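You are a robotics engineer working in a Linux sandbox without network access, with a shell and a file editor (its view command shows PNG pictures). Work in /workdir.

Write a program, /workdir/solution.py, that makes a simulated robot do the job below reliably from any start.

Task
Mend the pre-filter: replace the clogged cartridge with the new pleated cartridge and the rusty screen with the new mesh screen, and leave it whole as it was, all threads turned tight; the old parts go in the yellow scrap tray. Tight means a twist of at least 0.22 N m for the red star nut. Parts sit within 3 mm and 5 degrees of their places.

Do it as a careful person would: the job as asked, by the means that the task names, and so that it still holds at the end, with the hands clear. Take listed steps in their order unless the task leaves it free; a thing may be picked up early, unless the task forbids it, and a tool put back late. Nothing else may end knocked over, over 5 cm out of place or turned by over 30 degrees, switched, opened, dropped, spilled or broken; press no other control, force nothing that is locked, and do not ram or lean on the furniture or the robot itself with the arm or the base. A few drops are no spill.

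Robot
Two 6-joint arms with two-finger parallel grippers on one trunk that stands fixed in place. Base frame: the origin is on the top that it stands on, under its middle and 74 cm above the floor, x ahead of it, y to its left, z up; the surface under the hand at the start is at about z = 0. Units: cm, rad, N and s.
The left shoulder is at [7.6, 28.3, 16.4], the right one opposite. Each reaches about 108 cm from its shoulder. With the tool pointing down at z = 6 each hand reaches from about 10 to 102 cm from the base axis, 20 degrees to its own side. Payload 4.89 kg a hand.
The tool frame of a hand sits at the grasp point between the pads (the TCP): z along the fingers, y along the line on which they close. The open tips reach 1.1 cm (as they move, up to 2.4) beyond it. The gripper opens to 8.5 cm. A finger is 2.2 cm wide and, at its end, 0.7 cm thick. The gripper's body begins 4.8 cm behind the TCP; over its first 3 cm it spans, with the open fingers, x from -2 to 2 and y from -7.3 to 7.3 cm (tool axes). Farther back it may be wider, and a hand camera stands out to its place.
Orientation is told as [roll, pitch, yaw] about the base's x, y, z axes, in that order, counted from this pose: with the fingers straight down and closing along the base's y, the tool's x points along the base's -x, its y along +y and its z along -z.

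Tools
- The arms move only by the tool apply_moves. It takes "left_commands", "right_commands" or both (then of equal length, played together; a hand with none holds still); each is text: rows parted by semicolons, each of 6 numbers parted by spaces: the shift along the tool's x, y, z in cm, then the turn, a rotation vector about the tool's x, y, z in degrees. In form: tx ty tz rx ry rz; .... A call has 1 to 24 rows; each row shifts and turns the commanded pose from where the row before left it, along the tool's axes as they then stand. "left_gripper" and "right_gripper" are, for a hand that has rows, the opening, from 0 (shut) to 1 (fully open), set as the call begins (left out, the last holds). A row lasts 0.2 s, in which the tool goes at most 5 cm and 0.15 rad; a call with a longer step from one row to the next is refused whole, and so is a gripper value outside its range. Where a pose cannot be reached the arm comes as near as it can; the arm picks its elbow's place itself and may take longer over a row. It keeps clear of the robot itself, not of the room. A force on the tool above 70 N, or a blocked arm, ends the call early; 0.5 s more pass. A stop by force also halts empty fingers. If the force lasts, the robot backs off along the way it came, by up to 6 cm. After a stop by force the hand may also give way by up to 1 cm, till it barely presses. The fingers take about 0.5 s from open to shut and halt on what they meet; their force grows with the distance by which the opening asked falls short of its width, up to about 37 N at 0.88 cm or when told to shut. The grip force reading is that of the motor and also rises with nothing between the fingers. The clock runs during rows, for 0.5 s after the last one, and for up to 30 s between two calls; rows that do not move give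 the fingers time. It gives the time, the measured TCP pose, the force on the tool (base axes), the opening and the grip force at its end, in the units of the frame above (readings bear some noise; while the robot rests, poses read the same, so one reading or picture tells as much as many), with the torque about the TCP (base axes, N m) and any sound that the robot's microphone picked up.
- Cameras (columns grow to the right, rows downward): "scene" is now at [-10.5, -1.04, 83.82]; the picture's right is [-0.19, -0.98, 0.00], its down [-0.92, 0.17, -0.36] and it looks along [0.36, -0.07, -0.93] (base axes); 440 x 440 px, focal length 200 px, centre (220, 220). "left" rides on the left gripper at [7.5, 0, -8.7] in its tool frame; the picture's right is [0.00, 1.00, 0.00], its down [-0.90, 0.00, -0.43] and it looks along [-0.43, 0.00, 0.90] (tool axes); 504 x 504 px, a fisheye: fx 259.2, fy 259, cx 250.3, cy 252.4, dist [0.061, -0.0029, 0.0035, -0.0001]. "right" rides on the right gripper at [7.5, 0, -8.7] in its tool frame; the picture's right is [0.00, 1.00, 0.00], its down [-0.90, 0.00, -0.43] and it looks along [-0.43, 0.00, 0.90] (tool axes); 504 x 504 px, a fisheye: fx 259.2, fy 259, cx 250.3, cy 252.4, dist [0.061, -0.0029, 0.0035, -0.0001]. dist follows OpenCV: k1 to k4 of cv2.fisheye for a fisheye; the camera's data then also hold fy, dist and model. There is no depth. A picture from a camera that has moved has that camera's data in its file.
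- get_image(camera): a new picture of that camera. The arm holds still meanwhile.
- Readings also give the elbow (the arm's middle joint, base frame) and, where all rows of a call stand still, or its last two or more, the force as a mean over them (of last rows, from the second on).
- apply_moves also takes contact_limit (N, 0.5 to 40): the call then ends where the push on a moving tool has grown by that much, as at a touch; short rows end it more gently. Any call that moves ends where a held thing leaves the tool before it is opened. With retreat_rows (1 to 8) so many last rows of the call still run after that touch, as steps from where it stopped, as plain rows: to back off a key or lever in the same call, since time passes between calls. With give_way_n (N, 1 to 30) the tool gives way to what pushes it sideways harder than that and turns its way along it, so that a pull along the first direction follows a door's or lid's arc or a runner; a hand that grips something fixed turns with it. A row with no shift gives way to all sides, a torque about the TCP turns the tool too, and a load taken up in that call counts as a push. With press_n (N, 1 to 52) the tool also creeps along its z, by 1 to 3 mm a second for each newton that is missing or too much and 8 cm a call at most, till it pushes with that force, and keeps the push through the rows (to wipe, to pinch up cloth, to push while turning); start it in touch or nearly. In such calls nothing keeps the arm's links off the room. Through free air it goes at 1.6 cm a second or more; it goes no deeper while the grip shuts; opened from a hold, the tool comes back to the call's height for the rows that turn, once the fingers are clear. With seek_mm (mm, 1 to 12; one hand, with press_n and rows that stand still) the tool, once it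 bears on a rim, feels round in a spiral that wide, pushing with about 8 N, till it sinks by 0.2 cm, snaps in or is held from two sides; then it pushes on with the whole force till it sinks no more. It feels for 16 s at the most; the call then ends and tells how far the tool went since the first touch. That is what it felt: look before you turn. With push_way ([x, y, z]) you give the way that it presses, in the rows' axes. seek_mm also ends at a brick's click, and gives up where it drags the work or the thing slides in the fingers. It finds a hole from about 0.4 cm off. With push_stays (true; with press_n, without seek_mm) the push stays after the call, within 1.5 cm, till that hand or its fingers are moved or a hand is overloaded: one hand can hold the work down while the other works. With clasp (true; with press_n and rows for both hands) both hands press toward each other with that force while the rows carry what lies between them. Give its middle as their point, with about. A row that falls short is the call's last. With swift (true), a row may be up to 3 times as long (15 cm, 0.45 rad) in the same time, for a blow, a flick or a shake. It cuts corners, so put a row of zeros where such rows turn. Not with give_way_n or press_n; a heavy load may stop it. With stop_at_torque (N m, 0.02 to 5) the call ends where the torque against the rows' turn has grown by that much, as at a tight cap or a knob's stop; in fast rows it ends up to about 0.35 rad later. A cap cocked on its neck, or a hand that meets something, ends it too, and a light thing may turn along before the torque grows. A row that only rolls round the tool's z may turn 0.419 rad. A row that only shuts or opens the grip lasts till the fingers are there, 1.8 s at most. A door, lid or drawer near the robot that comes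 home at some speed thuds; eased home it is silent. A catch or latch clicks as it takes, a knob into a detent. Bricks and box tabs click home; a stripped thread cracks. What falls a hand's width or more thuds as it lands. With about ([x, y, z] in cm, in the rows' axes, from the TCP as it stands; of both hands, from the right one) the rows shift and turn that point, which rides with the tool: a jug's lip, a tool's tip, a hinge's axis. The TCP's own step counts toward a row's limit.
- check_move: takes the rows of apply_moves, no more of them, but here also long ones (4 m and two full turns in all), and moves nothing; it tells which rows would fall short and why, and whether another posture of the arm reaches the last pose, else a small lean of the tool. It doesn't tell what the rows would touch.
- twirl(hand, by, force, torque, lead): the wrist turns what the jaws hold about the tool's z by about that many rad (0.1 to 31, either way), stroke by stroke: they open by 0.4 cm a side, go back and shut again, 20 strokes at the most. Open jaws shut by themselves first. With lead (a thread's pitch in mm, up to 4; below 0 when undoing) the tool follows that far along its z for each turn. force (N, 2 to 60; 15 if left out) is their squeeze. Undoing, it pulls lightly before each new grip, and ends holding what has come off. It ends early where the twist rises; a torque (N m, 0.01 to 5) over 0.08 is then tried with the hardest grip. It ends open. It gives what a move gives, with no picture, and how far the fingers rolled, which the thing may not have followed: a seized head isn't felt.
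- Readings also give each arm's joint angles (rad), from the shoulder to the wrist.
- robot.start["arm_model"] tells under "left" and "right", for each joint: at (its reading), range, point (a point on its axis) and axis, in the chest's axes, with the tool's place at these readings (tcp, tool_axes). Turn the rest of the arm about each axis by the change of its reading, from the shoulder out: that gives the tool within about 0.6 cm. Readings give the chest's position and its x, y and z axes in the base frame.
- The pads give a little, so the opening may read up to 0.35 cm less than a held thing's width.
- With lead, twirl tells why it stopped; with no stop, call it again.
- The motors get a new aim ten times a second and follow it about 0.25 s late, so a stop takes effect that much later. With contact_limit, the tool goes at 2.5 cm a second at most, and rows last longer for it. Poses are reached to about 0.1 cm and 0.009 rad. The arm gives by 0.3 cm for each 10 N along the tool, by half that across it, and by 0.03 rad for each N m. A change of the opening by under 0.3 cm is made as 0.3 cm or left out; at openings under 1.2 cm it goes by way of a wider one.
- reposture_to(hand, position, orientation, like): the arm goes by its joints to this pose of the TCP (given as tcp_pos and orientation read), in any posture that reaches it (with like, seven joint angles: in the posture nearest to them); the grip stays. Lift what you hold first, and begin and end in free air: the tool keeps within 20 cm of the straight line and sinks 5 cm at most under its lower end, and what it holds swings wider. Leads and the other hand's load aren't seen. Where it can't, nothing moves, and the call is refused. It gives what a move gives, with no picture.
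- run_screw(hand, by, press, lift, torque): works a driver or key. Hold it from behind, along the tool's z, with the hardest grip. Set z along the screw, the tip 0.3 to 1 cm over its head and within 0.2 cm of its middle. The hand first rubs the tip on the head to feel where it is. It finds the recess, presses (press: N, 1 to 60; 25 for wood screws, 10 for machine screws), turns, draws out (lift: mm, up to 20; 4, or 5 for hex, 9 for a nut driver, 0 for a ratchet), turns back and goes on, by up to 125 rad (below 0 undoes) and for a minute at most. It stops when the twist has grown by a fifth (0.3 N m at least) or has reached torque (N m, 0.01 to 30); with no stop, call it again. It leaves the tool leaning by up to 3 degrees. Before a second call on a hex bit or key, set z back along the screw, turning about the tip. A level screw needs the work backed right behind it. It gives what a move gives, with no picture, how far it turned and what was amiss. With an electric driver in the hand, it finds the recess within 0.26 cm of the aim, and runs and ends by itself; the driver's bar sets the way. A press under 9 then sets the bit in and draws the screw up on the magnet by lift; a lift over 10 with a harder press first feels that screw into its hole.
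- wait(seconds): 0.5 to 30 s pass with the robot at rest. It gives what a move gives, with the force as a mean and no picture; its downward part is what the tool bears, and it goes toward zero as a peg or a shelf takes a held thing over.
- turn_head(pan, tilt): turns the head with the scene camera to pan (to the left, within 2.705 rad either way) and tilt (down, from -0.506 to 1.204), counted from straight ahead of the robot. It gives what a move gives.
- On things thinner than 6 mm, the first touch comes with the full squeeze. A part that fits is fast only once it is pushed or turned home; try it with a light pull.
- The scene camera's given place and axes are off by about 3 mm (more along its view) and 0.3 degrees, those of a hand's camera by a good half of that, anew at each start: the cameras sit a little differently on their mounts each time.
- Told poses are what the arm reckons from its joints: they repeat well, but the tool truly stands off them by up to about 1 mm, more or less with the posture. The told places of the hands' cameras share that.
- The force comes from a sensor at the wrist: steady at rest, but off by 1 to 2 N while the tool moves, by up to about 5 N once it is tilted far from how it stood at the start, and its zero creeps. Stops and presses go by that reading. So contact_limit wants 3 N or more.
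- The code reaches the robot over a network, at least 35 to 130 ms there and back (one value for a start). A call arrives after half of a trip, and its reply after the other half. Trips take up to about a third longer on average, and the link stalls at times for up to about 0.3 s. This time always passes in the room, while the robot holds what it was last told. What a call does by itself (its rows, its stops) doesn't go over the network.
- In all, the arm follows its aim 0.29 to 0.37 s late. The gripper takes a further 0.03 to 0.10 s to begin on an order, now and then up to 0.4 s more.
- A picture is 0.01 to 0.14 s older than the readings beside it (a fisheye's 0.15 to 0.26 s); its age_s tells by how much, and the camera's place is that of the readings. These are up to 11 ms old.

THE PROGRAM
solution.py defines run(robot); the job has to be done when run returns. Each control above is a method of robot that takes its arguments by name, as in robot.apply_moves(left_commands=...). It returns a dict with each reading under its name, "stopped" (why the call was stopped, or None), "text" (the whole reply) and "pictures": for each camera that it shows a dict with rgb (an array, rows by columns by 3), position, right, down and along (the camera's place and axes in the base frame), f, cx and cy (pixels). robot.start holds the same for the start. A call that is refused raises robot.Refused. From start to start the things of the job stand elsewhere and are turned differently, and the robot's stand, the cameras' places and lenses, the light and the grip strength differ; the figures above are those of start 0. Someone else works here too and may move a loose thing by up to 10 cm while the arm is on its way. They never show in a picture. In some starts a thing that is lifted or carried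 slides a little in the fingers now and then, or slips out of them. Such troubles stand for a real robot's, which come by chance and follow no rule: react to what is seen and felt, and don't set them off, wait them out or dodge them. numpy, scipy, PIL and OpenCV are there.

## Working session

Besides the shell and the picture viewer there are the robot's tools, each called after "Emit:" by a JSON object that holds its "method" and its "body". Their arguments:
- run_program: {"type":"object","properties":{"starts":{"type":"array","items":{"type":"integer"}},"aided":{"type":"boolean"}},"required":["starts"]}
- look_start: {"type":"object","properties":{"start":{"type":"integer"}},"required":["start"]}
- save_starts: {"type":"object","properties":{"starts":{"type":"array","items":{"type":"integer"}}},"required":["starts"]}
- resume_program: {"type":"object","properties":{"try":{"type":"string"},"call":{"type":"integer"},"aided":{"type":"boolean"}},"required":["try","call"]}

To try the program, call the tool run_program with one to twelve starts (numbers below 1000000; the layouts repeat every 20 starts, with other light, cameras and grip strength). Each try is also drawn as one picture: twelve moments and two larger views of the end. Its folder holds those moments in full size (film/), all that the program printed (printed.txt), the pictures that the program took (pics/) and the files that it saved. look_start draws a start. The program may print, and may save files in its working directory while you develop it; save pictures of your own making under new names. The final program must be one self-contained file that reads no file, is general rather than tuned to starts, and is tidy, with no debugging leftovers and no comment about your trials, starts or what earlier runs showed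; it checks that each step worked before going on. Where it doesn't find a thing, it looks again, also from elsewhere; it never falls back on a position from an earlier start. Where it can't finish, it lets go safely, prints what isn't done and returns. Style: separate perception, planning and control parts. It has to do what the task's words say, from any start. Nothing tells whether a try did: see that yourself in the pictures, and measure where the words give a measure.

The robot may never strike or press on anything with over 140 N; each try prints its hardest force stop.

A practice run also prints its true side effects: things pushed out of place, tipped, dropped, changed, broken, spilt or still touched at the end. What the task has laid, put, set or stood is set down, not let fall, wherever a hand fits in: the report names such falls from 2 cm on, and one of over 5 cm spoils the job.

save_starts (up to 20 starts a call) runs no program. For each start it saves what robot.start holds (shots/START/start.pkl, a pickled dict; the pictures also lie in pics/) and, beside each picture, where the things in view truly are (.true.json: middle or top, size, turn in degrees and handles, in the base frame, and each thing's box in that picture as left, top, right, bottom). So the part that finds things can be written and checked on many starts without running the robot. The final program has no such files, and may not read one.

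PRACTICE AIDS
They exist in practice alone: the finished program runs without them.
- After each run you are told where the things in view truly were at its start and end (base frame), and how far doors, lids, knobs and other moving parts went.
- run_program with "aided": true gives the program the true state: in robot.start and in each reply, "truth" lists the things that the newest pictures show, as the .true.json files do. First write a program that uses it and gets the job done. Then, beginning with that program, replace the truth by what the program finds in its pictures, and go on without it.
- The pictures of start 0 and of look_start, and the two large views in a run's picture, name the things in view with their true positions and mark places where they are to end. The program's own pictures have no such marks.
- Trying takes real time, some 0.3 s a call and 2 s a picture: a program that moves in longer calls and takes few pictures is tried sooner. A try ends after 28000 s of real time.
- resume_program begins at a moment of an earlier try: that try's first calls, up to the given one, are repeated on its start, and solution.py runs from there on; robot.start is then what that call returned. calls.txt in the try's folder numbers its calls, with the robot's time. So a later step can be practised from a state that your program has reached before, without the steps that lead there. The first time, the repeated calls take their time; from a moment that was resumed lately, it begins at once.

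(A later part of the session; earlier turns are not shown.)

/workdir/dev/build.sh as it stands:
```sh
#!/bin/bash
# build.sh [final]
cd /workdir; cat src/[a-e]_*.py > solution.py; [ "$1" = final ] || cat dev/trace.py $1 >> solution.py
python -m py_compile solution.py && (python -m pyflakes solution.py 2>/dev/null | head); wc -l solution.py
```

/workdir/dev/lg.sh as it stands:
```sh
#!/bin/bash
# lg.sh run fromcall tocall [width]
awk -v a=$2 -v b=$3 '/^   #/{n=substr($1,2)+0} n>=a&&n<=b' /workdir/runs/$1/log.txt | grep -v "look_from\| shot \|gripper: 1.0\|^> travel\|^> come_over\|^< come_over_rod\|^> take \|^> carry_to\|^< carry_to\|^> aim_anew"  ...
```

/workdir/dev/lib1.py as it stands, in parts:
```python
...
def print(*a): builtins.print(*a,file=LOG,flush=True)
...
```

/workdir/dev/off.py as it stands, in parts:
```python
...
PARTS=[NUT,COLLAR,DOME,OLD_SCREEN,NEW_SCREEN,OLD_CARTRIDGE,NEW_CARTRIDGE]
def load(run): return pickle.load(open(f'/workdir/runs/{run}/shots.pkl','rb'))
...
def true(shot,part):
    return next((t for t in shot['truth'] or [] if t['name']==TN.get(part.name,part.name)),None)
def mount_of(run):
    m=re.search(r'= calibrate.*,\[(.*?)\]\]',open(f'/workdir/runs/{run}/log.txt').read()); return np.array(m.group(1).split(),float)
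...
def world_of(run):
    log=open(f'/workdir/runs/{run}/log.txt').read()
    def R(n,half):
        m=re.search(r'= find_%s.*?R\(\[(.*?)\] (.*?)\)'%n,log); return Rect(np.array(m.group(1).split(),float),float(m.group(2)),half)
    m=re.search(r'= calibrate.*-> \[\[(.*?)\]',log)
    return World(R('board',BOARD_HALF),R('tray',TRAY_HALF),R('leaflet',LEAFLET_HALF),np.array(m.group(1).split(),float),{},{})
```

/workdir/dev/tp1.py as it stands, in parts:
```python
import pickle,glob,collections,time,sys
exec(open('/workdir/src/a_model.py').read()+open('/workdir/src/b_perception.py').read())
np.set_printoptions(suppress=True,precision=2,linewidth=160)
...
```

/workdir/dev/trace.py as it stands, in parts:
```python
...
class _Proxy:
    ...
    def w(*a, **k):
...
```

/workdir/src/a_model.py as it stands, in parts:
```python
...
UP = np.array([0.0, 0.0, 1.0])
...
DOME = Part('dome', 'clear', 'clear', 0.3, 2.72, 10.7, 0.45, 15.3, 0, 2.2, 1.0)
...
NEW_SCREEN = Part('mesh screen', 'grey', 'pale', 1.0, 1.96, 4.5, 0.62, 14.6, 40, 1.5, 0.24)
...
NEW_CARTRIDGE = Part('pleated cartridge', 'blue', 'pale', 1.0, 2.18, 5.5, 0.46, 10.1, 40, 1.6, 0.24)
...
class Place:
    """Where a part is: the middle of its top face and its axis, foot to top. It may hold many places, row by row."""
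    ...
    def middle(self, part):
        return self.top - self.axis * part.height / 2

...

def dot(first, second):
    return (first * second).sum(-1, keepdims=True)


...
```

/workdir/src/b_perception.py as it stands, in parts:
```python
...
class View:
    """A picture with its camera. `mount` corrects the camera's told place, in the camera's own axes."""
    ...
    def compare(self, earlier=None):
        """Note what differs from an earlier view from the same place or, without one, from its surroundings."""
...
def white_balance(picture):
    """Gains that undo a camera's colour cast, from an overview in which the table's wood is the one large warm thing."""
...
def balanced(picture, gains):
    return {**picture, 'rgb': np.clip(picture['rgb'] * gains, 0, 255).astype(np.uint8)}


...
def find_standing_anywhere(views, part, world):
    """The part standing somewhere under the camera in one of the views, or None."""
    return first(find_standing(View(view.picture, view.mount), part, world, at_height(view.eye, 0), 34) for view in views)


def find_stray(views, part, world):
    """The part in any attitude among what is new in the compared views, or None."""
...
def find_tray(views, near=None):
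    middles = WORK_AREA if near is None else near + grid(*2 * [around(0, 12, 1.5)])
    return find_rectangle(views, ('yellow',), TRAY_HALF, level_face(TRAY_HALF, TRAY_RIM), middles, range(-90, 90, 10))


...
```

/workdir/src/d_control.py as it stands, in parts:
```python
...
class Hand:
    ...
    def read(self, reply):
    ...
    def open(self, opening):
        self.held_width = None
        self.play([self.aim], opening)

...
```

```bash
cd /workdir; sed -n 270,520p src/e_job.py
```

```text
        self.locate(part, self.hand.pose.to_base(self.hold).flipped(part).top)

    def look_again(self, part):
        """After any other mishap, see afresh where the tray and the part are."""
        self.look_at_tray()
        if not self.held:
            self.locate(part, self.world.place_of(part).flipped(part).top)

    def take(self, part):
        if part in self.world.loose:
            self.pick_up(part)
        elif part is NUT:
            self.unscrew_nut()
        else:
            self.grip_on_rod(part)
            self.draw_off()

    def transfer(self, part, deliver):
        """Take a part from wherever it is and deliver it; if it is badly held, slips out or is hindered, begin again."""
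        mishaps, remedy = 0, None
        for _ in range(24):
            try:
                if remedy:
                    remedy(part)
                    remedy = None
                if not self.held:
                    self.take(part)
                if self.held_true and deliver(part):
                    return
                if self.held:
                    self.put_aside()
            except Slipped:
                remedy = self.recover
            except Trouble:
                mishaps += 1
                if deliver == self.scrap and self.world.in_tray(part):
                    return
                if mishaps > 5:
                    raise
                remedy = self.look_again
        raise Trouble(f'the {part.name} could not be brought to its place')

    def park(self, part):
        self.set_down(self.carry_to(self.planner.parking_places(part)))
        return True

    def scrap(self, part):
        """Stand the held part in the tray, if that is still in its place when the hand gets there."""
        grip = self.carry_to(self.planner.tray_places(part))
        tray, score = find_tray([self.look()], self.world.tray.centre)
        if score < 0.35 or np.linalg.norm(tray.centre - self.world.tray.centre) > 1.5:
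            self.look_at_tray()
            grip = self.carry_to(self.planner.tray_places(part))
        self.set_down(grip)
        return self.world.in_tray(part)

    # Fitting

    def line_up(self):
        """Look at the held part and the rod's tip together. Returns whether the part is still held true."""
        hand, world, part = self.hand, self.world, self.held
        seat, rise = world.on_rod(part.seat), ROD_TOP + 3.0 - part.seat + part.height
        for preferred, reach in ((-20, 0.8), (-80, 2.5)):
            self.travel(grip.pose.shifted(rise * UP + (5.5 if part.lean else 7.5) * level_direction(grip.pose.heading))
                        for grip in self.planner.approaches(part, self.hold, seat, preferred))
            view = self.look()
            tip = find_rod_tip(view, world.rod, reach)
            if tip is not None:
                world.rod = tip
                return self.measure_slide(view) < (1.0 if part is DOME else 0.6)
        raise Trouble('the tip of the rod was not found')

    def slide_down(self, heading, slack):
        """Lower the held part onto the rod. Returns how far over its seat it stopped, `slack` being near enough."""
        hand, part = self.hand, self.held
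        seated = pose_for(self.hold, self.world.on_rod(part.seat), heading)
        bottom = seated.position[2]
        free, stalls = hand.force, 0
        for _ in range(16):
            height = hand.pose.position[2]
            hand.feel(Pose(at_height(hand.aim.position, bottom - 1.0), seated.heading, seated.swing), 5.0, 0.4)
            gap = hand.pose.position[2] - bottom
            stalls = stalls + 1 if hand.pose.position[2] > height - 0.25 else 0
            at_tip = gap > (1.1 if part is NUT else 1.8)
            if gap < slack or stalls > (3 if at_tip else 1):
                break
            if stalls >= 2:
                hand.press(8.0, 5.0)
            else:
                hand.rest()
                side = (hand.force - free) * (1, 1, 0)
                hand.move(hand.aim.shifted(0.15 * UP + 0.015 * side + 0.04 * unit(side) * (np.linalg.norm(side) > 0.8)))
        return gap

    def thread_on_rod(self, heading, slack):
        """Bring the held part's hole over the rod's tip and lower it.

        Returns how far over its seat it stopped, or None where the rod has not entered it.
        """
        hand, part = self.hand, self.held
        over = pose_for(self.hold, self.world.on_rod(ROD_TOP + 0.5 + part.height), heading)
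        hand.move(pose_for(self.hold, self.world.on_rod(ROD_TOP + 3.0 + part.height), hand.aim.heading), over.shifted(2.5 * UP))
        hand.move(over.shifted(1.2 * UP))
        hand.trim(over.shifted(0.7 * UP))
        gap = self.slide_down(heading, slack)
        if gap < (1.1 if part is NUT else 1.8):
            return gap
        self.draw_off()
        return None

    def fit(self, part):
        """Put the held part onto the rod, and feel that it sits on its seat."""
        if not self.line_up() or self.thread_on_rod(self.hand.aim.heading, 0.35) is None:
            return False
        for turn in (90, -90, None):
            self.let_go()
            height = self.feel_top(part)
            if height is None:
                self.world.loose[part] = self.search(part, self.world.rod)
                return False
            self.world.fitted[part] = height
            if height < part.seat + 0.3:
                return True
            if turn:
                self.grip_on_rod(part, self.hand.aim.heading - turn)
                self.slide_down(self.hand.aim.heading, 0.25)
        return False

    # The nut

    def turn_nut(self, degrees, rate, **options):
        """Turn the gripped nut about the rod, following the thread. Returns whether it went all the way."""
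        start = self.hand.aim
        centre = at_height(self.world.rod, start.position[2])
        count = int(np.ceil(abs(degrees) / rate))
        poses = [Pose(centre + turn_about_z(turn).apply(start.position - centre) + UP * THREAD_PITCH * turn / 360,
                      start.heading + turn, start.swing) for turn in np.linspace(0, degrees, count + 1)[1:]]
        return self.hand.play(poses, **options)

    def regrip_nut(self, heading):
        hand = self.hand
        hand.open(opening_for(NUT) - 0.4)
        hand.play(interpolate(hand.aim, [Pose.leaning(at_height(self.world.rod, hand.aim.position[2]), heading)], 1.0, 0.38))
        if not hand.shut_on(NUT):
            raise Slipped('the nut could not be gripped')

    def unscrew_nut(self):
        """Turn the nut back till it lifts off the rod."""
        hand, world = self.hand, self.world
        self.hold, height = hold_for(NUT, 0), world.fitted[NUT]
        wound = hand.middle_heading() - STROKE / 2
        pose = pose_for(self.hold, world.on_rod(height), wound)
        if np.linalg.norm((hand.aim.position - pose.position)[:2]) > 1 or abs(hand.aim.heading - wound) > 20:
            self.travel([pose.shifted(3 * UP)], opening_for(NUT))
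        hand.open(opening_for(NUT))
        hand.trim(pose)
        for _ in range(16):
            self.regrip_nut(wound)
            self.turn_nut(STROKE, 22)
            height += THREAD_PITCH * STROKE / 360
            start = hand.aim
            if height > NUT.seat + 0.7:
                if not hand.feel(start.shifted(1.2 * UP), 4.0, 0.2):
                    self.held, self.held_true = NUT, True
                    del world.fitted[NUT]
                    return
                hand.move(start)
        raise Trouble('the nut does not come off')

    def screw_on(self, nut):
        """Start the held nut on the rod, run it down, tighten it, and feel that it has come down all the way."""
        hand = self.hand
        if not self.line_up():
            return False
        wound = hand.middle_heading() + STROKE / 2
        gap = self.thread_on_rod(wound, 1.0)
        if gap is None:
            return False
        if gap < 0.35:      # its thread has not caught, so it is upside down
            self.draw_off()
            self.put_aside()
            self.world.loose[nut] = self.world.loose[nut].flipped(nut)
            return False
        tight = False
        for stroke in range(11):
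            if stroke:
                self.regrip_nut(wound)
            if not self.turn_nut(-STROKE, 22 if stroke < 5 else 7, stop_at_torque=SEATED * (2 if stroke < 5 else 1)):
                tight = self.tighten_nut(wound)
                if tight:
                    break
        self.let_go()
        self.world.fitted[nut] = self.feel_top(nut) or nut.seat
        return tight and self.world.fitted[nut] < nut.seat + 0.25

    def tighten_nut(self, wound):
        """Turn on in small steps, reading the twist after each. Returns whether the nut drew tight."""
        hand = self.hand
        self.regrip_nut(hand.aim.heading + 360 / 7 * min(2, (wound - hand.aim.heading) // (360 / 7)))
        hand.rest()
        zero = hand.torque[2]
        twist = 0.0
        for _ in range(16):
            if hand.aim.heading < wound - STROKE - 10:
                break
            self.turn_nut(-3.5 if twist > 0.06 else -6, 2.0)
            twist = hand.torque[2] - zero
            if twist >= TIGHT:
                return True
        return False

    # The steps

    def steps(self):
        """The job as (what is to be done, how)."""
        yield 'find the things', lambda: (self.clear_the_view(), self.survey(), self.centre_on_nut())
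        for verb, deliver, parts in (('take off', self.park, (NUT, COLLAR, DOME)),
                                     ('scrap', self.scrap, (OLD_SCREEN, OLD_CARTRIDGE)),
                                     ('fit', self.fit, (NEW_CARTRIDGE, NEW_SCREEN, DOME, COLLAR)),
                                     ('screw on', self.screw_on, (NUT,))):
            for part in parts:
                yield f'{verb} the {part.name}', lambda part=part, deliver=deliver: self.transfer(part, deliver)

    def withdraw(self):
        """Put down whatever is still held, and raise the open hand clear of the things."""
        hand = self.hand
        try:
            if self.held and np.linalg.norm(hand.pose.to_base(self.hold).top[:2] - self.world.rod) > 1:
                self.put_aside()
        except (Trouble, self.robot.Refused) as trouble:
            print(f'Could not put the part down: {trouble}.')
        hand.open(max(hand.width, min(hand.width + 1.5, FULL_OPENING)))
        hand.play(interpolate(hand.aim, [hand.aim.raised_to(CRUISE + 5)], 2.5))


def run(robot):
    job = Job(robot)
    steps = list(job.steps())
    for done, (_, step) in enumerate(steps):
        try:
            step()
        except (Trouble, robot.Refused) as trouble:
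            print(f'Stopped: {trouble}. Not done: {"; ".join(name for name, _ in steps[done:])}.')
            break
    job.withdraw()
```

```bash
cd /workdir; python - <<'E'
import re
p='src/a_model.py'; s=open(p).read()
s=s.replace("def dot(first, second):\n    return (first * second)","def dot(one, other):\n    return (one * other)")
open(p,'w').write(s)
E
cat dev/off.py; cat dev/ts1.py; cat dev/trace.py; cat dev/drop.py; dev/build.sh
```

```text
import glob,pickle,time,sys,re
exec(''.join(open(f).read() for f in sorted(glob.glob('/workdir/src/[a-e]_*.py'))))
np.set_printoptions(suppress=True,precision=2,linewidth=200)
TN={'star nut':'red star nut','collar':'black sealing collar','dome':'clear sight dome'}
PARTS=[NUT,COLLAR,DOME,OLD_SCREEN,NEW_SCREEN,OLD_CARTRIDGE,NEW_CARTRIDGE]
def load(run): return pickle.load(open(f'/workdir/runs/{run}/shots.pkl','rb'))
def pose_of(p):
    ax=np.array([p['right'],p['down'],p['along']]).T
    C=np.array([[0,1,0],[-0.9,0,-0.43],[-0.43,0,0.9]]).T; C=C/np.linalg.norm(C,axis=0)
    T=ax@C.T; return Pose.of(np.array(p['position'])-T@[7.5,0,-8.7],Rotation.from_matrix(T@DOWN),-20)
def true(shot,part):
    return next((t for t in shot['truth'] or [] if t['name']==TN.get(part.name,part.name)),None)
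def mount_of(run):
    m=re.search(r'= calibrate.*,\[(.*?)\]\]',open(f'/workdir/runs/{run}/log.txt').read()); return np.array(m.group(1).split(),float)
def draw(view,part,place,img,scale,col=(0,255,0)):
    p,t,w=outline(part,place[None],view)
    for (u,v),k in zip(view.project(p[0]),w[0,:,0]):
        if k>0.1: cv2.circle(img,(int((u+.5)*scale),int((v+.5)*scale)),1,col,-1)
def tile(view,part,place,size=260,text=''):
    img=cv2.resize(view.picture['rgb'],None,fx=3,fy=3,interpolation=cv2.INTER_CUBIC); draw(view,part,place,img,3)
    px=view.project(outline(part,place[None],view)[0][0])*3; c=(px.min(0)+px.max(0))/2; r=max((px.max(0)-px.min(0)).max()*0.7,60)
    M=np.array([[size/2/r,0,size/2-c[0]*size/2/r],[0,size/2/r,size/2-c[1]*size/2/r]])
    out=cv2.warpAffine(img,M,(size,size),flags=cv2.INTER_AREA); cv2.putText(out,text,(2,12),0,0.42,(255,255,0),1); return out
def sheet(tiles,cols=6):
    tiles=tiles+[tiles[0]*0]*(-len(tiles)%cols)
    cv2.imwrite('/workdir/v/a.png',np.vstack([np.hstack(tiles[i:i+cols]) for i in range(0,len(tiles),cols)])[...,::-1])
def world_of(run):
    log=open(f'/workdir/runs/{run}/log.txt').read()
    def R(n,half):
        m=re.search(r'= find_%s.*?R\(\[(.*?)\] (.*?)\)'%n,log); return Rect(np.array(m.group(1).split(),float),float(m.group(2)),half)
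    m=re.search(r'= calibrate.*-> \[\[(.*?)\]',log)
    return World(R('board',BOARD_HALF),R('tray',TRAY_HALF),R('leaflet',LEAFLET_HALF),np.array(m.group(1).split(),float),{},{})
# offline check of find_stray on the recorded searches
exec(open('/workdir/dev/off.py').read())
from multiprocessing import Pool
def episodes(run):
    log=open(f'/workdir/runs/{run}/log.txt').read()
    return [(run,[int(v) for v in re.findall(r'\d+',m.group(1))],next(p for p in PARTS if p.name==m.group(2))) for m in re.finditer(r'= find_stray \[(.*?)\] (.*?) ->',log)]
def setup(ep):
    run,idx,part=ep; S=load(run); m=mount_of(run); w=world_of(run)
    views=[]
    for i in idx:
        v=View(S[i]['pic'],m); d=[np.linalg.norm(np.array(S[k]['pic']['position'])-S[i]['pic']['position']) for k in range(3)]
        views.append(v.compare(View(S[int(np.argmin(d))]['pic'],m) if min(d)<2 else None))
    T={}
    for i in idx:
        for p in PARTS:
            t=true(S[i],p)
            if t: T[p]=t
    for p,t in T.items():
        c=np.array(t['centre'],float)
        if p is not part and np.linalg.norm(c[:2]-w.rod)>1 and (t['tilt']<5 or t['tilt']>175): w.loose[p]=Place(c+UP*p.height/2,UP)
    return views,w,T.get(part)
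def classes(ep):
    run,idx,part=ep; views,w,t=setup(ep)
    spots = TABLE.centre + grid(*(around(0, half, 0.5) for half in TABLE.half))
    middles = np.column_stack([spots, w.floor(spots) + part.radius])
    fresh = sum(view.sample(cv2.blur(view.fresh, (7, 7)), view.project(middles)) for view in views)
    out=''
    for name,axes in (('up',ANY_AXIS[:1]),('lie',ANY_AXIS[1:16]),('tilt',ANY_AXIS[16:])):
        P=w.resting_places(part, spots[fresh > 0.3 * len(views)], axes)
        pl=find_among(views,part,P,4,-9) if len(P.top) else None
        if pl is None: out+=' | %s none'%name; continue
        sc=match(views,part,pl[None],1.0)[0]
        out+=' | %s %.2f t%.0f e%.1f'%(name,sc,np.degrees(np.arccos(min(1,abs(pl.axis[2])))),np.linalg.norm(pl.middle(part)-t['centre']) if t else -1)
    return '%s %d %s T%s %s'%(run[2:3]+run[-2:],idx[0],part.name[:5],t and (t['centre'],t['tilt']),out)
if __name__=='__main__':
    E=[e for r in sorted(glob.glob('/workdir/runs/01[45]_*')) for e in episodes(r.split('/')[-1])]
    E=[e for e in E if len(e[1])!=3]; print(len(E))
    with Pool(4) as p:
        for l in p.imap(classes,E): print(l,flush=True)


# ---- development harness (never in the final file)
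import pickle, time, traceback, builtins
np.set_printoptions(suppress=True, precision=2, linewidth=200)
_LOG = open('log.txt', 'w'); _SHOTS = []; _N = [0]; _T = [0.0]; _TRUTH = {}
def _log(*a): builtins.print(*a, file=_LOG, flush=True)
def _f(v):
    if isinstance(v, Part): return v.name
    if isinstance(v, Place): return 'P(%s %s)' % (v.top, v.axis)
    if isinstance(v, Pose): return 'Q(%s h%.0f %s)' % (v.position, v.heading, np.degrees(v.swing).round(1))
    if isinstance(v, Grip): return 'G(%s o%.1f)' % (_f(v.pose), v.opening)
    if isinstance(v, Rect): return 'R(%s %.1f)' % (v.centre, v.yaw)
    if isinstance(v, View): return 'V%d' % v.picture.get('n', -1)
    if isinstance(v, (list, tuple)): return '[' + ','.join(_f(x) for x in v[:3]) + ']'
    if isinstance(v, World): return 'W'
    if isinstance(v, float): return '%.2f' % v
    if isinstance(v, np.ndarray) and v.size > 6: return 'arr'
    if callable(v) or hasattr(v, '__next__'): return '_'
    return str(v)
class _Proxy:
    def __init__(s, r): s._r = r; s.start = r.start; s.Refused = r.Refused
    def __getattr__(s, name):
        fn = getattr(s._r, name)
        def call(**kw):
            rep = fn(**kw); _N[0] += 1; _T[0] = rep.get('time_s', _T[0])
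            if name == 'get_image':
                pic = rep['pictures'][kw['camera']]; pic['n'] = len(_SHOTS)
                _SHOTS.append(dict(tag='/'.join(_STACK[1:])[-44:], cam=kw['camera'], pic=pic, truth=rep.get('truth'), read={k: v for k, v in rep.items() if k.startswith('left')}))
                _TRUTH.update({t['name']: t for t in rep.get('truth', [])})
                _log('   #%d shot %d' % (_N[0], pic['n']))
            elif name == 'check_move':
                if 'fall short' in rep['text']: _log('   #%d check' % _N[0], rep['text'][26:110])
            elif 'right_commands' not in kw:
                o = {k: (round(v, 2) if isinstance(v, float) else v) for k, v in kw.items() if 'commands' not in k and k != 'push_way'}
                ex = {k: v for k, v in rep.items() if not k.startswith(('left', 'right', 'chest', 'head', 'stop')) and k not in ('text', 'truth', 'pictures', 'time_s')}
                _log(('   #%d t%.0f %s%s p%s F%s Tz%.2f w%.2f %s %s' % (_N[0], _T[0], name[:4], o or '', rep['left_tcp_pos'], rep['left_contact_force'], rep['left_torque'][2], rep['left_width'], 'STOP ' + str(rep['stopped'])[8:100] if rep['stopped'] else '', ex or '')).replace(', ', ',').replace("'", '').replace('left_', ''))
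            return rep
        return call
_STACK = []; _EVENTS = []
_TN = {'star nut': 'red star nut', 'collar': 'black sealing collar', 'dome': 'clear sight dome'}
def _wrap(owner, name, enter):
    fn = getattr(owner, name) if owner else globals()[name]
    def w(*a, **k):
        args = a[1:] if owner else a
        if enter: _log('>', name, *[_f(x) for x in args]); _STACK.append(name[:8] + ''.join(':' + x.name[:4] for x in args if isinstance(x, Part)))
        if name == 'recover': _EVENTS.append('| %s@%d' % (args[0].name[:4], _N[0]))
        if name == 'locate' and 0: pass
        if name in ('nudge', 'feel_way_up'): _EVENTS.append(name[:4])
        if name == 'search': _TRUTH.pop(_TN.get(args[0].name, args[0].name), None)
        try: out = fn(*a, **k)
        except Trouble as e:
            if not getattr(e, 'seen', 0):
                e.seen = 1; _log('!!', name, e)
                if not isinstance(e, Slipped) and name != 'travel': _EVENTS.append('!%s@%d' % (name[:6], _N[0]))
            raise
        finally:
            if enter: _STACK.pop()
        if name == 'search':
            t = _TRUTH.get(_TN.get(args[0].name, args[0].name)); m = out.middle(args[0])
            _EVENTS.append('(%.0f,%.0f)%.0f%s' % (m[0], m[1], np.degrees(np.arccos(min(1, abs(out.axis[2])))), '/%d e%.1f' % (t['tilt'], np.linalg.norm(m - t['centre'])) if t else ''))
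        if name == 'locate' and args[0] in a[0].world.fitted: _EVENTS.append('rod%.1f' % a[0].world.fitted[args[0]])
        if name == 'measure_slide' and abs(out) > 0.35: _EVENTS.append('slide:%s:%.1f' % (a[0].held.name[:4], out))
        if name in ('fit', 'screw_on') and not out: _EVENTS.append('no-%s:%s@%d' % (name, args[0].name[:4], _N[0]))
        if enter and out is not None: _log('<', name, _f(out))
        if not enter:
            tr = ''
            for x in args:
                if isinstance(x, Part):
                    t = _TRUTH.get(_TN.get(x.name, x.name))
                    if t: tr = 'TRUE %s top%.1f tilt%s' % (t['centre'], t['centre'][2] + x.height / 2 * np.cos(np.radians(t['tilt'])), t['tilt'])
            if name == 'find_rod_tip': tr = 'TRUE %s' % _TRUTH.get('brass pre-filter head', {}).get('centre')
            _log('  =', name, *[_f(x) for x in args[:2]], '->', _f(out), tr)
        return out
    if owner: setattr(owner, name, w)
    else: globals()[name] = w
_rp = Planner.regrip_places
def _rpw(s, part, hold): _EVENTS.append('R'); return _rp(s, part, hold)
Planner.regrip_places = _rpw
for _n, _v in list(vars(Job).items()):
    if callable(_v) and not _n.startswith('_') and _n not in ('look', 'steps', 'turn_nut', 'regrip_nut'): _wrap(Job, _n, True)
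for _n in [n for n in list(globals()) if n.startswith('find_') and n not in ('find_rectangle',)] + ['calibrate']: _wrap(None, _n, False)
_run = run
def run(robot):
    t0 = time.time()
    try: _run(_Proxy(robot))
    except Exception:
        _log(traceback.format_exc()); print(traceback.format_exc()[-300:])
    finally:
        print(' '.join(_EVENTS)); pickle.dump(_SHOTS, open('shots.pkl', 'wb')); print('t %.0f real %.0f shots %d' % (_T[0], time.time() - t0, len(_SHOTS)))


# ---- practice only: let parts go at random points of a carry
_D = dict(job=None, left=None, held=None, count=0, rng=None)
_P, _MAX = 0.5, 5
_init, _play = Job.__init__, Hand.play
def _init2(s, robot):
    _init(s, robot); _D['job'] = s; _D['rng'] = np.random.default_rng(int(robot.start['pictures']['scene']['rgb'].sum()))
Job.__init__ = _init2
def _play2(s, poses, opening=None, **o):
    job, rng = _D['job'], _D['rng']
    if job is None or s is not job.hand or not job.held:
        _D['held'] = None
        return _play(s, poses, opening, **o)
    if _D['held'] is None:
        _D['held'] = job.held
        _D['left'] = rng.uniform(3, 50) if rng.random() < (_P if job.held_true else 0.1) and _D['count'] < _MAX else np.inf
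    way = np.cumsum([np.linalg.norm(b.position - a.position) for a, b in zip([s.aim, *poses], poses)])
    if way[-1] < _D['left'] or opening is not None or 'stop_at_torque' in o:
        _D['left'] -= way[-1]
        return _play(s, poses, opening, **o)
    k = int(np.argmax(way >= _D['left'])); _D['count'] += 1; _D['left'] = np.inf
    if k and not _play(s, poses[:k], None, **o): return False
    rest = poses[k:k + 4]
    if np.linalg.norm(s.pose.to_base(job.hold).top[:2] - job.world.rod) > 3 and s.aim.position[2] > 14:
        tilt = np.r_[np.radians(rng.uniform(-7, 7, 2)), 0]
        _play(s, [Pose(s.aim.position, s.aim.heading, s.aim.swing + tilt * f) for f in (0.5, 1)])
        rest = [Pose(p.position, p.heading, p.swing + tilt * f) for p, f in zip(rest, (1, 1, 0.5, 0))]
    _log('@@ drop', job.held.name, s.pose.position); s.held_width = None
    _play(s, rest, opening_for(job.held))
    raise Slipped('dropped on purpose')
Hand.play = _play2
1561 solution.py
```

```bash
cd /workdir; cat > dev/ts2.py <<'E'
exec(open('/workdir/dev/off.py').read())
# 86: survey
S=load('018_start86'); w=world_of('018_start86')
g=white_balance(S[0]['pic']); print(g)
views=[View(balanced(S[i]['pic'],g)) for i in range(3)]
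for part in (NEW_CARTRIDGE,NEW_SCREEN):
    p=find_standing_anywhere(views,part,w); print(part.name,p and p.middle(part),[true(S[i],part) and (true(S[i],part)['centre'],true(S[i],part)['tilt']) for i in range(3)])
    if p: w.loose[part]=p
    else:
        vs=[View(balanced(S[i]['pic'],g)).compare() for i in range(3)]
        p=find_stray(vs,part,w); print('stray',p and (p.middle(part),p.axis))
S=load('018_start89'); w=world_of('018_start89'); m=mount_of('018_start89'); g=white_balance(S[0]['pic']); print(g)
views=[]
for i in (61,62,63):
    d=[np.linalg.norm(np.array(S[k]['pic']['position'])-S[i]['pic']['position']) for k in range(3)]
    views.append(View(balanced(S[i]['pic'],g),m).compare(View(balanced(S[int(np.argmin(d))]['pic'],g),m)))
tr,sc=find_tray(views[1:],w.tray.centre); print(w.tray,tr,sc); w.tray=tr
T={}
for i in (61,62,63):
    for p in PARTS:
        t=true(S[i],p)
        if t: T[p]=t
for p,t in T.items():
    c=np.array(t['centre'],float); print(p.name,c,t['tilt'])
    if p is not DOME and np.linalg.norm(c[:2]-w.rod)>1 and t['tilt']<5: w.loose[p]=Place(c+UP*p.height/2,UP)
t0=time.time(); p=find_stray(views,DOME,w); print(p and (p.middle(DOME),p.axis),time.time()-t0)
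cv2.imwrite('v/a.png',np.hstack([v.picture['rgb'] for v in views])[...,::-1])
E
python dev/ts2.py
```

```text
[1.07 0.9  0.79]
pleated cartridge [ 9.75 19.33  3.29] [([9.9, 19.4, 3.4], 0), ([9.9, 19.4, 3.4], 0), ([9.9, 19.4, 3.4], 0)]
mesh screen [28.46 21.38  2.23] [([28.0, 21.6, 2.7], 15), ([28.0, 21.6, 2.7], 15), ([28.0, 21.6, 2.7], 15)]
[0.85 0.87 0.85]
Rect(centre=array([ 17.35, -19.35]), yaw=-0.9, half=(8.5, 6.5)) Rect(centre=array([ 15.65, -22.3 ]), yaw=np.float64(-21.8), half=(8.5, 6.5)) 0.9103901
star nut [ 32.2 -10.1   0.9] 0
collar [ 32.2 -18.1   0.5] 0
dome [ 24.5 -15.    3.3] 91
rusty screen [ 12.5 -22.7   3.3] 0
mesh screen [17.   0.4 12.4] 0
clogged cartridge [ 18.8 -22.4   3.8] 0
pleated cartridge [17.   0.5  7.4] 0
(array([ 24.44, -15.45,   2.95]), array([-0.95,  0.31,  0.03])) 8.519484281539917
```

```bash
cd /workdir; rm -rf src_v4; cp -r src src_v4; dev/build.sh dev/drop.py
```

```text
1593 solution.py
```

Emit:
{"method": "run_program", "body": {"starts": [86,88,89,91,92,93], "aided": true}}

```text
start 86: the program ran to its end; ended at 435 s after 265 calls; force stops 0; side effects: none; picture: runs/019_start86/film.png
truly, at the start (base frame, cm): pleated cartridge middle [9.9, 19.4, 3.4], turned -105.0 degrees; mesh screen middle [28.0, 21.6, 2.7], turned 124.0 degrees; clear sight dome middle [17.0, 0.5, 9.9], turned -90.0 degrees; black sealing collar middle [17.0, 0.5, 15.8], turned -90.0 degrees; red star nut middle [17.0, 0.5, 17.2], turned -90.0 degrees; clogged cartridge middle [17.0, 0.5, 7.4], turned -90.0 degrees; rusty screen middle [17.0, 0.5, 12.4], turned -90.0 degrees; scrap tray top [17.0, -19.0, 1.0], turned -90.0 degrees; pre-filter leaflet middle [49.2, 6.8, 13.3], turned -97.0 degrees
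truly, at the end (base frame, cm): pleated cartridge middle [9.9, 19.4, 3.4], turned -105.0 degrees; mesh screen middle [28.0, 21.6, 2.7], turned 124.0 degrees; clear sight dome middle [16.9, 0.5, 10.0], turned -90.0 degrees; black sealing collar middle [50.1, -26.9, 1.2], turned -12.0 degrees; red star nut middle [31.0, -11.0, 0.9], turned 93.0 degrees; clogged cartridge middle [16.9, 0.5, 7.4], turned -90.0 degrees; rusty screen middle [16.9, 0.5, 12.4], turned -90.0 degrees; scrap tray top [17.0, -19.0, 1.0], turned -90.0 degrees; yellow scrap tray middle [17.0, -19.0, 2.1], turned -90.0 degrees; brass pre-filter head middle [16.9, 0.5, 9.1], turned -90.0 degrees; pre-filter leaflet middle [49.2, 6.8, 13.3], turned -97.0 degrees; blue service board middle [17.0, 0.5, 0.3], turned -90.0 degrees
Stopped: there is no clear way for the hand. Not done: take off the collar; take off the dome; scrap the rusty screen; scrap the clogged cartridge; fit the pleated cartridge; fit the mesh screen; fit the dome; fit the collar; screw on the star nut.
| coll@79 (22,-7)0/0 e0.1 R | coll@123 (32,-19)0/0 e0.2 | coll@150 (38,-20)0/0 e0.2 | coll@177 (50,-28)68/90 e0.7 !come_o@188 (50,-28)70/90 e0.6 !come_o@203 (50,-27)79/90 e0.6 !come_o@218 (50,-28)70/90 e0.6 !come_o@233 (50,-28)72/90 e0.6 !come_o@248 (50,-27)71/90 e0.6 !come_o@263
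t 435 real 593 shots 56

start 88: the program ran to its end; ended at 1143 s after 658 calls; force stops 0; side effects: none; picture: runs/019_start88/film.png
truly, at the start (base frame, cm): pleated cartridge middle [15.6, 17.7, 3.4], turned 38.0 degrees; mesh screen middle [28.0, 20.2, 2.7], turned -44.0 degrees; clear sight dome middle [17.0, 0.5, 9.9], turned -90.0 degrees; red star nut middle [17.0, 0.5, 17.2], turned -90.0 degrees; clogged cartridge middle [17.0, 0.5, 7.4], turned -90.0 degrees; rusty screen middle [17.0, 0.5, 12.4], turned -90.0 degrees; scrap tray top [17.0, -19.0, 1.0], turned -90.0 degrees; pre-filter leaflet middle [49.7, 3.3, 13.3], turned -99.0 degrees
truly, at the end (base frame, cm): mesh screen middle [17.1, 0.5, 12.4], turned -53.0 degrees; clear sight dome middle [17.1, 0.5, 9.9], turned 133.0 degrees; black sealing collar middle [17.1, 0.5, 15.8], turned -108.0 degrees; red star nut middle [17.1, 0.5, 17.2], turned -53.0 degrees; clogged cartridge middle [20.0, -19.8, 3.8], turned -110.0 degrees; rusty screen middle [14.0, -18.0, 3.3], turned -90.0 degrees; scrap tray top [17.0, -19.0, 1.0], turned -90.0 degrees; brass pre-filter head middle [17.1, 0.5, 9.2], turned -90.0 degrees; blue service board middle [17.0, 0.5, 0.3], turned -90.0 degrees; yellow scrap tray middle [17.0, -19.0, 2.1], turned -90.0 degrees; pre-filter leaflet middle [49.7, 3.3, 13.3], turned -99.0 degrees
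| star@60 (15,-22)90/90 e0.1 R (30,0)90/90 e0.2 R | star@124 (30,-10)0/0 e0.1 | dome@182 (32,-3)86/90 e1.2 R | dome@207 (31,11)88/90 e0.1 R feel R (32,1)89/90 e0.2 R feel | dome@307 (32,-2)0/0 e0.2 feel | dome@339 (26,-7)86/89 e0.3 R (33,1)88/90 e0.2 R feel R
t 1143 real 1484 shots 84

start 89: the program ran to its end; ended at 934 s after 552 calls; force stops 0; side effects: prefilter old screen was dropped, not set down; picture: runs/019_start89/film.png
truly, at the start (base frame, cm): pleated cartridge middle [9.8, 10.8, 3.4], turned 172.0 degrees; mesh screen middle [16.6, 22.5, 2.9], turned 18.0 degrees; clear sight dome middle [17.0, 0.5, 9.9], turned -90.0 degrees; black sealing collar middle [17.0, 0.5, 15.8], turned -90.0 degrees; red star nut middle [17.0, 0.5, 17.2], turned -90.0 degrees; clogged cartridge middle [17.0, 0.5, 7.4], turned -90.0 degrees; rusty screen middle [17.0, 0.5, 12.4], turned -90.0 degrees; scrap tray top [17.0, -19.0, 1.0], turned -90.0 degrees; pre-filter leaflet middle [48.6, 7.7, 13.3], turned -88.0 degrees
truly, at the end (base frame, cm): mesh screen middle [17.3, 0.3, 12.4], turned 19.0 degrees; clear sight dome middle [17.2, 0.3, 9.9], turned -95.0 degrees; black sealing collar middle [17.2, 0.3, 15.8], turned -101.0 degrees; red star nut middle [17.2, 0.3, 17.2], turned 33.0 degrees; clogged cartridge middle [20.1, -18.0, 3.8], turned -90.0 degrees; rusty screen middle [14.3, -20.0, 3.3], turned -103.0 degrees; scrap tray top [17.0, -19.0, 1.0], turned -90.0 degrees; brass pre-filter head middle [17.2, 0.3, 9.2], turned -91.0 degrees; blue service board middle [17.0, 0.4, 0.3], turned -90.0 degrees; yellow scrap tray middle [17.0, -19.0, 2.1], turned -90.0 degrees; pre-filter leaflet middle [48.6, 7.7, 13.3], turned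 -88.0 degrees
| star@55 (28,-12)0/19 e0.7 R | coll@115 (32,-18)0/0 e0.3 | coll@141 (29,-18)85/90 e0.5 !take_h@160 (30,-20)90/90 e0.3 R (31,-0)88/90 e0.3 R | rust@263 (15,-19)0/0 e0.2 | rust@290 (12,-21)0/0 e0.2 R
t 934 real 1331 shots 78

start 91: the program ran to its end; ended at 875 s after 498 calls; force stops 0; side effects: none; picture: runs/019_start91/film.png
truly, at the start (base frame, cm): pleated cartridge middle [25.6, 22.7, 3.4], turned 95.0 degrees; mesh screen middle [11.9, 23.9, 2.9], turned -3.0 degrees; clear sight dome middle [17.0, 5.5, 9.9], turned -90.0 degrees; red star nut middle [17.0, 5.5, 17.2], turned -90.0 degrees; clogged cartridge middle [17.0, 5.5, 7.4], turned -90.0 degrees; rusty screen middle [17.0, 5.5, 12.4], turned -90.0 degrees; scrap tray top [17.0, -14.0, 1.0], turned -90.0 degrees; pre-filter leaflet middle [47.5, 10.3, 13.3], turned -89.0 degrees; brass pre-filter head middle [17.0, 5.5, 9.2], turned -90.0 degrees; blue service board middle [17.0, 5.5, 0.3], turned -90.0 degrees; yellow scrap tray middle [17.0, -14.0, 2.1], turned -90.0 degrees
truly, at the end (base frame, cm): mesh screen middle [16.9, 5.4, 12.4], turned -4.0 degrees; clear sight dome middle [17.0, 5.4, 9.9], turned -146.0 degrees; black sealing collar middle [16.9, 5.3, 15.8], turned -88.0 degrees; red star nut middle [17.0, 5.4, 17.2], turned -151.0 degrees; clogged cartridge middle [19.7, -15.3, 3.8], turned -104.0 degrees; rusty screen middle [13.6, -13.4, 3.3], turned -91.0 degrees; scrap tray top [17.0, -14.0, 1.0], turned -90.0 degrees; brass pre-filter head middle [17.0, 5.4, 9.2], turned -84.0 degrees; blue service board middle [17.0, 5.5, 0.3], turned -90.0 degrees; yellow scrap tray middle [17.0, -14.0, 2.1], turned -90.0 degrees; pre-filter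 leaflet middle [47.5, 10.3, 13.3], turned -89.0 degrees
| star@51 rod18.8 | dome@114 rod15.2 | dome@137 rod15.2 | dome@159 (32,0)88/90 e0.3 R (33,5)89/90 e0.2 R feel | rust@251 rod14.6 !aim_an@301 (21,26)0/0 e0.1 slide:dome:0.6
t 875 real 1218 shots 50

start 92: the program ran to its end; ended at 317 s after 195 calls; force stops 0; side effects: none; picture: runs/019_start92/film.png
truly, at the start (base frame, cm): pleated cartridge middle [13.0, 19.4, 3.4], turned 170.0 degrees; mesh screen middle [22.6, 24.9, 2.9], turned 8.0 degrees; clear sight dome middle [17.0, 0.5, 9.9], turned -90.0 degrees; black sealing collar middle [17.0, 0.5, 15.8], turned -90.0 degrees; red star nut middle [17.0, 0.5, 17.2], turned -90.0 degrees; clogged cartridge middle [17.0, 0.5, 7.4], turned -90.0 degrees; rusty screen middle [17.0, 0.5, 12.4], turned -90.0 degrees; scrap tray top [17.0, -19.0, 1.0], turned -90.0 degrees; pre-filter leaflet middle [46.4, 9.8, 13.3], turned -88.0 degrees
truly, at the end (base frame, cm): pleated cartridge middle [13.0, 19.4, 3.4], turned 170.0 degrees; mesh screen middle [22.6, 24.9, 2.9], turned 8.0 degrees; clear sight dome middle [17.0, 0.5, 10.0], turned -90.0 degrees; black sealing collar middle [48.6, -20.3, 0.5], turned -39.0 degrees; red star nut middle [31.1, -8.0, 0.9], turned -167.0 degrees; clogged cartridge middle [17.0, 0.5, 7.4], turned -90.0 degrees; rusty screen middle [17.0, 0.5, 12.4], turned -90.0 degrees; scrap tray top [17.0, -19.0, 1.0], turned -90.0 degrees; yellow scrap tray middle [17.0, -19.0, 2.1], turned -90.0 degrees; brass pre-filter head middle [17.0, 0.5, 9.2], turned -90.0 degrees; blue service board middle [17.0, 0.5, 0.3], turned -90.0 degrees; pre-filter leaflet middle [46.4, 9.8, 13.3], turned -88.0 degrees
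Stopped: there is no clear way for the hand. Not done: take off the collar; take off the dome; scrap the rusty screen; scrap the clogged cartridge; fit the pleated cartridge; fit the mesh screen; fit the dome; fit the collar; screw on the star nut.
| coll@69 (34,-17)0 | coll@96 (48,-20)44/0 e0.6 !take_h@115 (48,-20)45/0 e0.7 !come_o@132 (48,-20)45/0 e0.7 !come_o@147 (48,-20)45/0 e0.6 !come_o@163 (48,-20)47/0 e0.4 !come_o@178 (48,-20)47/0 e0.4 !come_o@193
t 317 real 455 shots 41

start 93: the program ran to its end; ended at 945 s after 555 calls; force stops 0; side effects: none; picture: runs/019_start93/film.png
truly, at the start (base frame, cm): pleated cartridge middle [26.4, 24.8, 3.4], turned 149.0 degrees; mesh screen middle [11.6, 16.7, 2.9], turned 83.0 degrees; clear sight dome middle [17.0, 0.5, 9.9], turned -90.0 degrees; black sealing collar middle [17.0, 0.5, 15.8], turned -90.0 degrees; red star nut middle [17.0, 0.5, 17.2], turned -90.0 degrees; clogged cartridge middle [17.0, 0.5, 7.4], turned -90.0 degrees; rusty screen middle [17.0, 0.5, 12.4], turned -90.0 degrees; scrap tray top [17.0, -19.0, 1.0], turned -90.0 degrees; pre-filter leaflet middle [49.9, 10.2, 13.3], turned -73.0 degrees
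truly, at the end (base frame, cm): mesh screen middle [17.1, 0.3, 12.4], turned 84.0 degrees; clear sight dome middle [17.1, 0.3, 9.9], turned -91.0 degrees; black sealing collar middle [17.1, 0.3, 15.8], turned -88.0 degrees; red star nut middle [17.0, 0.4, 17.2], turned -23.0 degrees; clogged cartridge middle [20.3, -17.9, 3.8], turned -90.0 degrees; rusty screen middle [14.1, -19.8, 3.3], turned -92.0 degrees; scrap tray top [17.0, -19.0, 1.0], turned -90.0 degrees; brass pre-filter head middle [17.0, 0.4, 9.2], turned -90.0 degrees; blue service board middle [17.0, 0.4, 0.3], turned -90.0 degrees; yellow scrap tray middle [17.0, -19.0, 2.1], turned -90.0 degrees; pre-filter leaflet middle [49.9, 10.2, 13.3], turned -73.0 degrees
| star@53 (25,-5)0/0 e0.3 | star@87 (31,-6)86/90 e0.2 R | star@129 (32,-7)0 | coll@170 (32,-18)0/0 e0.1 | rust@232 (40,-7)89/90 e0.4 R R no-screw_on:star@443 R (30,-0)90/90 e0.5 R
t 945 real 1329 shots 76
```

```bash
cd /workdir; dev/lg.sh 019_start86 165 205 170 | head -70; echo; dev/lg.sh 019_start92 96 135 170 | head -80
```

```text
  = find_standing V25 collar -> P([ 37.81 -19.5    1.06] [0. 0. 1.]) TRUE [37.8, -19.4, 0.5] top1.0 tilt0
< aim_anew G(Q([ 37.81 -19.5    2.66] h20 [0. 0. 0.]) o4.6)
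   #166 t288  p[37.79,-19.48,6.24] F[0.1,0.4,0.4] w4.63  
  = find_standing V26 collar -> P([ 37.8  -19.48   1.08] [0. 0. 1.]) TRUE [37.8, -19.4, 0.5] top1.0 tilt0
< aim_anew G(Q([ 37.8  -19.48   2.68] h20 [0. 0. 0.]) o4.6)
   #168 t290  p[37.78,-19.47,6.24] F[0.0,0.8,0.8] w4.63  
> take_hold collar G(Q([ 37.8  -19.48   2.68] h20 [0. 0. 0.]) o4.6) 5.00
   #169 t292 {lim: 5.0} p[37.79,-19.45,2.73] F[-0.4,0.3,0.3] w4.63  
   #170 t293 {gripper: 0.0} p[37.8,-19.45,2.77] F[0.1,0.3,0.6] w2.40  
   #172 t295  p[37.81,-19.46,4.75] F[0.1,0.4,-1.0] w2.40  
> park collar
   #175 t298  p[37.75,-19.44,25.01] F[0.2,1.0,-0.2] w2.40  
   #176 t299  p[37.7,-19.44,25.05] F[0.0,0.4,0.6] w2.40  
@@ drop collar [ 37.7  -19.44  25.05]
   #177 t300 {gripper: 0.54} p[33.87,-19.19,25.02] F[-0.3,0.8,0.8] w4.61  {heard: thud}
!! travel dropped on purpose
> recover collar
   #178 t301 {gripper: 0.54} p[33.9,-19.18,25.02] F[-0.1,0.6,0.9] w4.61  
   #179 t305 wait{seconds: 3.0} p[33.9,-19.18,25.02] F[-0.2,0.8,0.9] w4.61  
> locate collar [ 33.89 -19.19  22.33]
> search collar [ 33.89 -19.19  22.33]
  = find_stray [V28,V29,V30] collar -> P([ 50.05 -27.09   1.25] [-0.06  0.92  0.38]) TRUE [50.1, -26.9, 1.2] top1.2 tilt90
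< search P([ 50.12 -28.01   0.87] [ 0.06 -0.92 -0.38])
> pick_up collar
!! come_over there is no clear way for the hand
> look_again collar
> look_at_tray
  = find_tray [V31,V32] [ 17.   -18.31] -> [R([ 17.07 -18.81] -0.3),0.95310366] 
> locate collar [ 50.05 -27.09   1.25]
> search collar [ 50.05 -27.09   1.25]
  = find_stray [V33,V34,V35] collar -> P([ 50.02 -27.05   1.31] [-0.05  0.94  0.34]) TRUE [50.1, -26.9, 1.2] top1.2 tilt90
< search P([ 50.07 -27.99   0.97] [ 0.05 -0.94 -0.34])
> pick_up collar
!! come_over there is no clear way for the hand
> look_again collar
> look_at_tray

   #96 t174 {gripper: 0.54} p[32.12,-15.99,11.01] F[0.1,-0.5,0.4] w4.60  {heard: thud}
!! travel dropped on purpose
> recover collar
   #97 t175 {gripper: 0.54} p[32.13,-15.99,11.05] F[0.3,-0.2,0.4] w4.60  
   #98 t178 wait{seconds: 3.0} p[32.13,-16.0,11.05] F[0.0,-0.2,0.6] w4.60  
> locate collar [ 32.07 -15.94   8.37]
> search collar [ 32.07 -15.94   8.37]
  = find_stray [V13,V14,V15] collar -> P([ 47.35 -19.53   1.29] [-0.59  0.37  0.72]) TRUE [48.1, -19.8, 0.5] top1.0 tilt0
< search P([ 47.35 -19.53   1.29] [-0.59  0.37  0.72])
> pick_up collar
   #110 t198 {gripper: 0.54} p[46.4,-19.66,10.51] F[-1.5,0.7,1.3] w4.60  
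< come_over G(Q([ 46.71 -19.27   3.01] h-39 [  6.8 -28.5  -1.7]) o4.6)
   #111 t199  p[46.42,-19.63,7.47] F[-1.9,0.7,1.6] w4.60  
> take_hold collar G(Q([ 46.71 -19.27   3.01] h-39 [  6.8 -28.5  -1.7]) o4.6) 5.00
   #112 t202 {lim: 5.0} p[46.71,-19.23,3.07] F[-1.5,0.6,1.3] w4.60  
   #113 t203 {gripper: 0.0} p[46.73,-19.21,3.22] F[-2.1,1.3,4.6] w0.00  
   #114 t204 {gripper: 0.54} p[46.72,-19.22,3.01] F[-1.5,0.8,0.6] w4.60  
   #115 t206  p[46.34,-19.61,9.0] F[-1.6,0.3,0.5] w4.60  
!! take_hold the collar could not be gripped
> look_again collar
> look_at_tray
  = find_tray [V16,V17] [ 17.5  -18.77] -> [R([ 16.96 -18.77] 0.1),0.97044116] 
> locate collar [ 47.94 -19.89   0.57]
> search collar [ 47.94 -19.89   0.57]
  = find_stray [V18,V19,V20] collar -> P([ 47.82 -20.03   1.31] [-0.6   0.37  0.71]) TRUE [48.6, -20.3, 0.5] top1.0 tilt0
< search P([ 47.82 -20.03   1.31] [-0.6   0.37  0.71])
> pick_up collar
   #131 check : row 9, 10, 11, 12 (row 9: joint 6 at its end (1 is at the shoulder); short by 6.2 
   #132 check : row 9, 10, 11, 12 (row 9: joint 6 at its end (1 is at the shoulder); short by 6.2 
!! come_over there is no clear way for the hand
> look_again collar
> look_at_tray
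```

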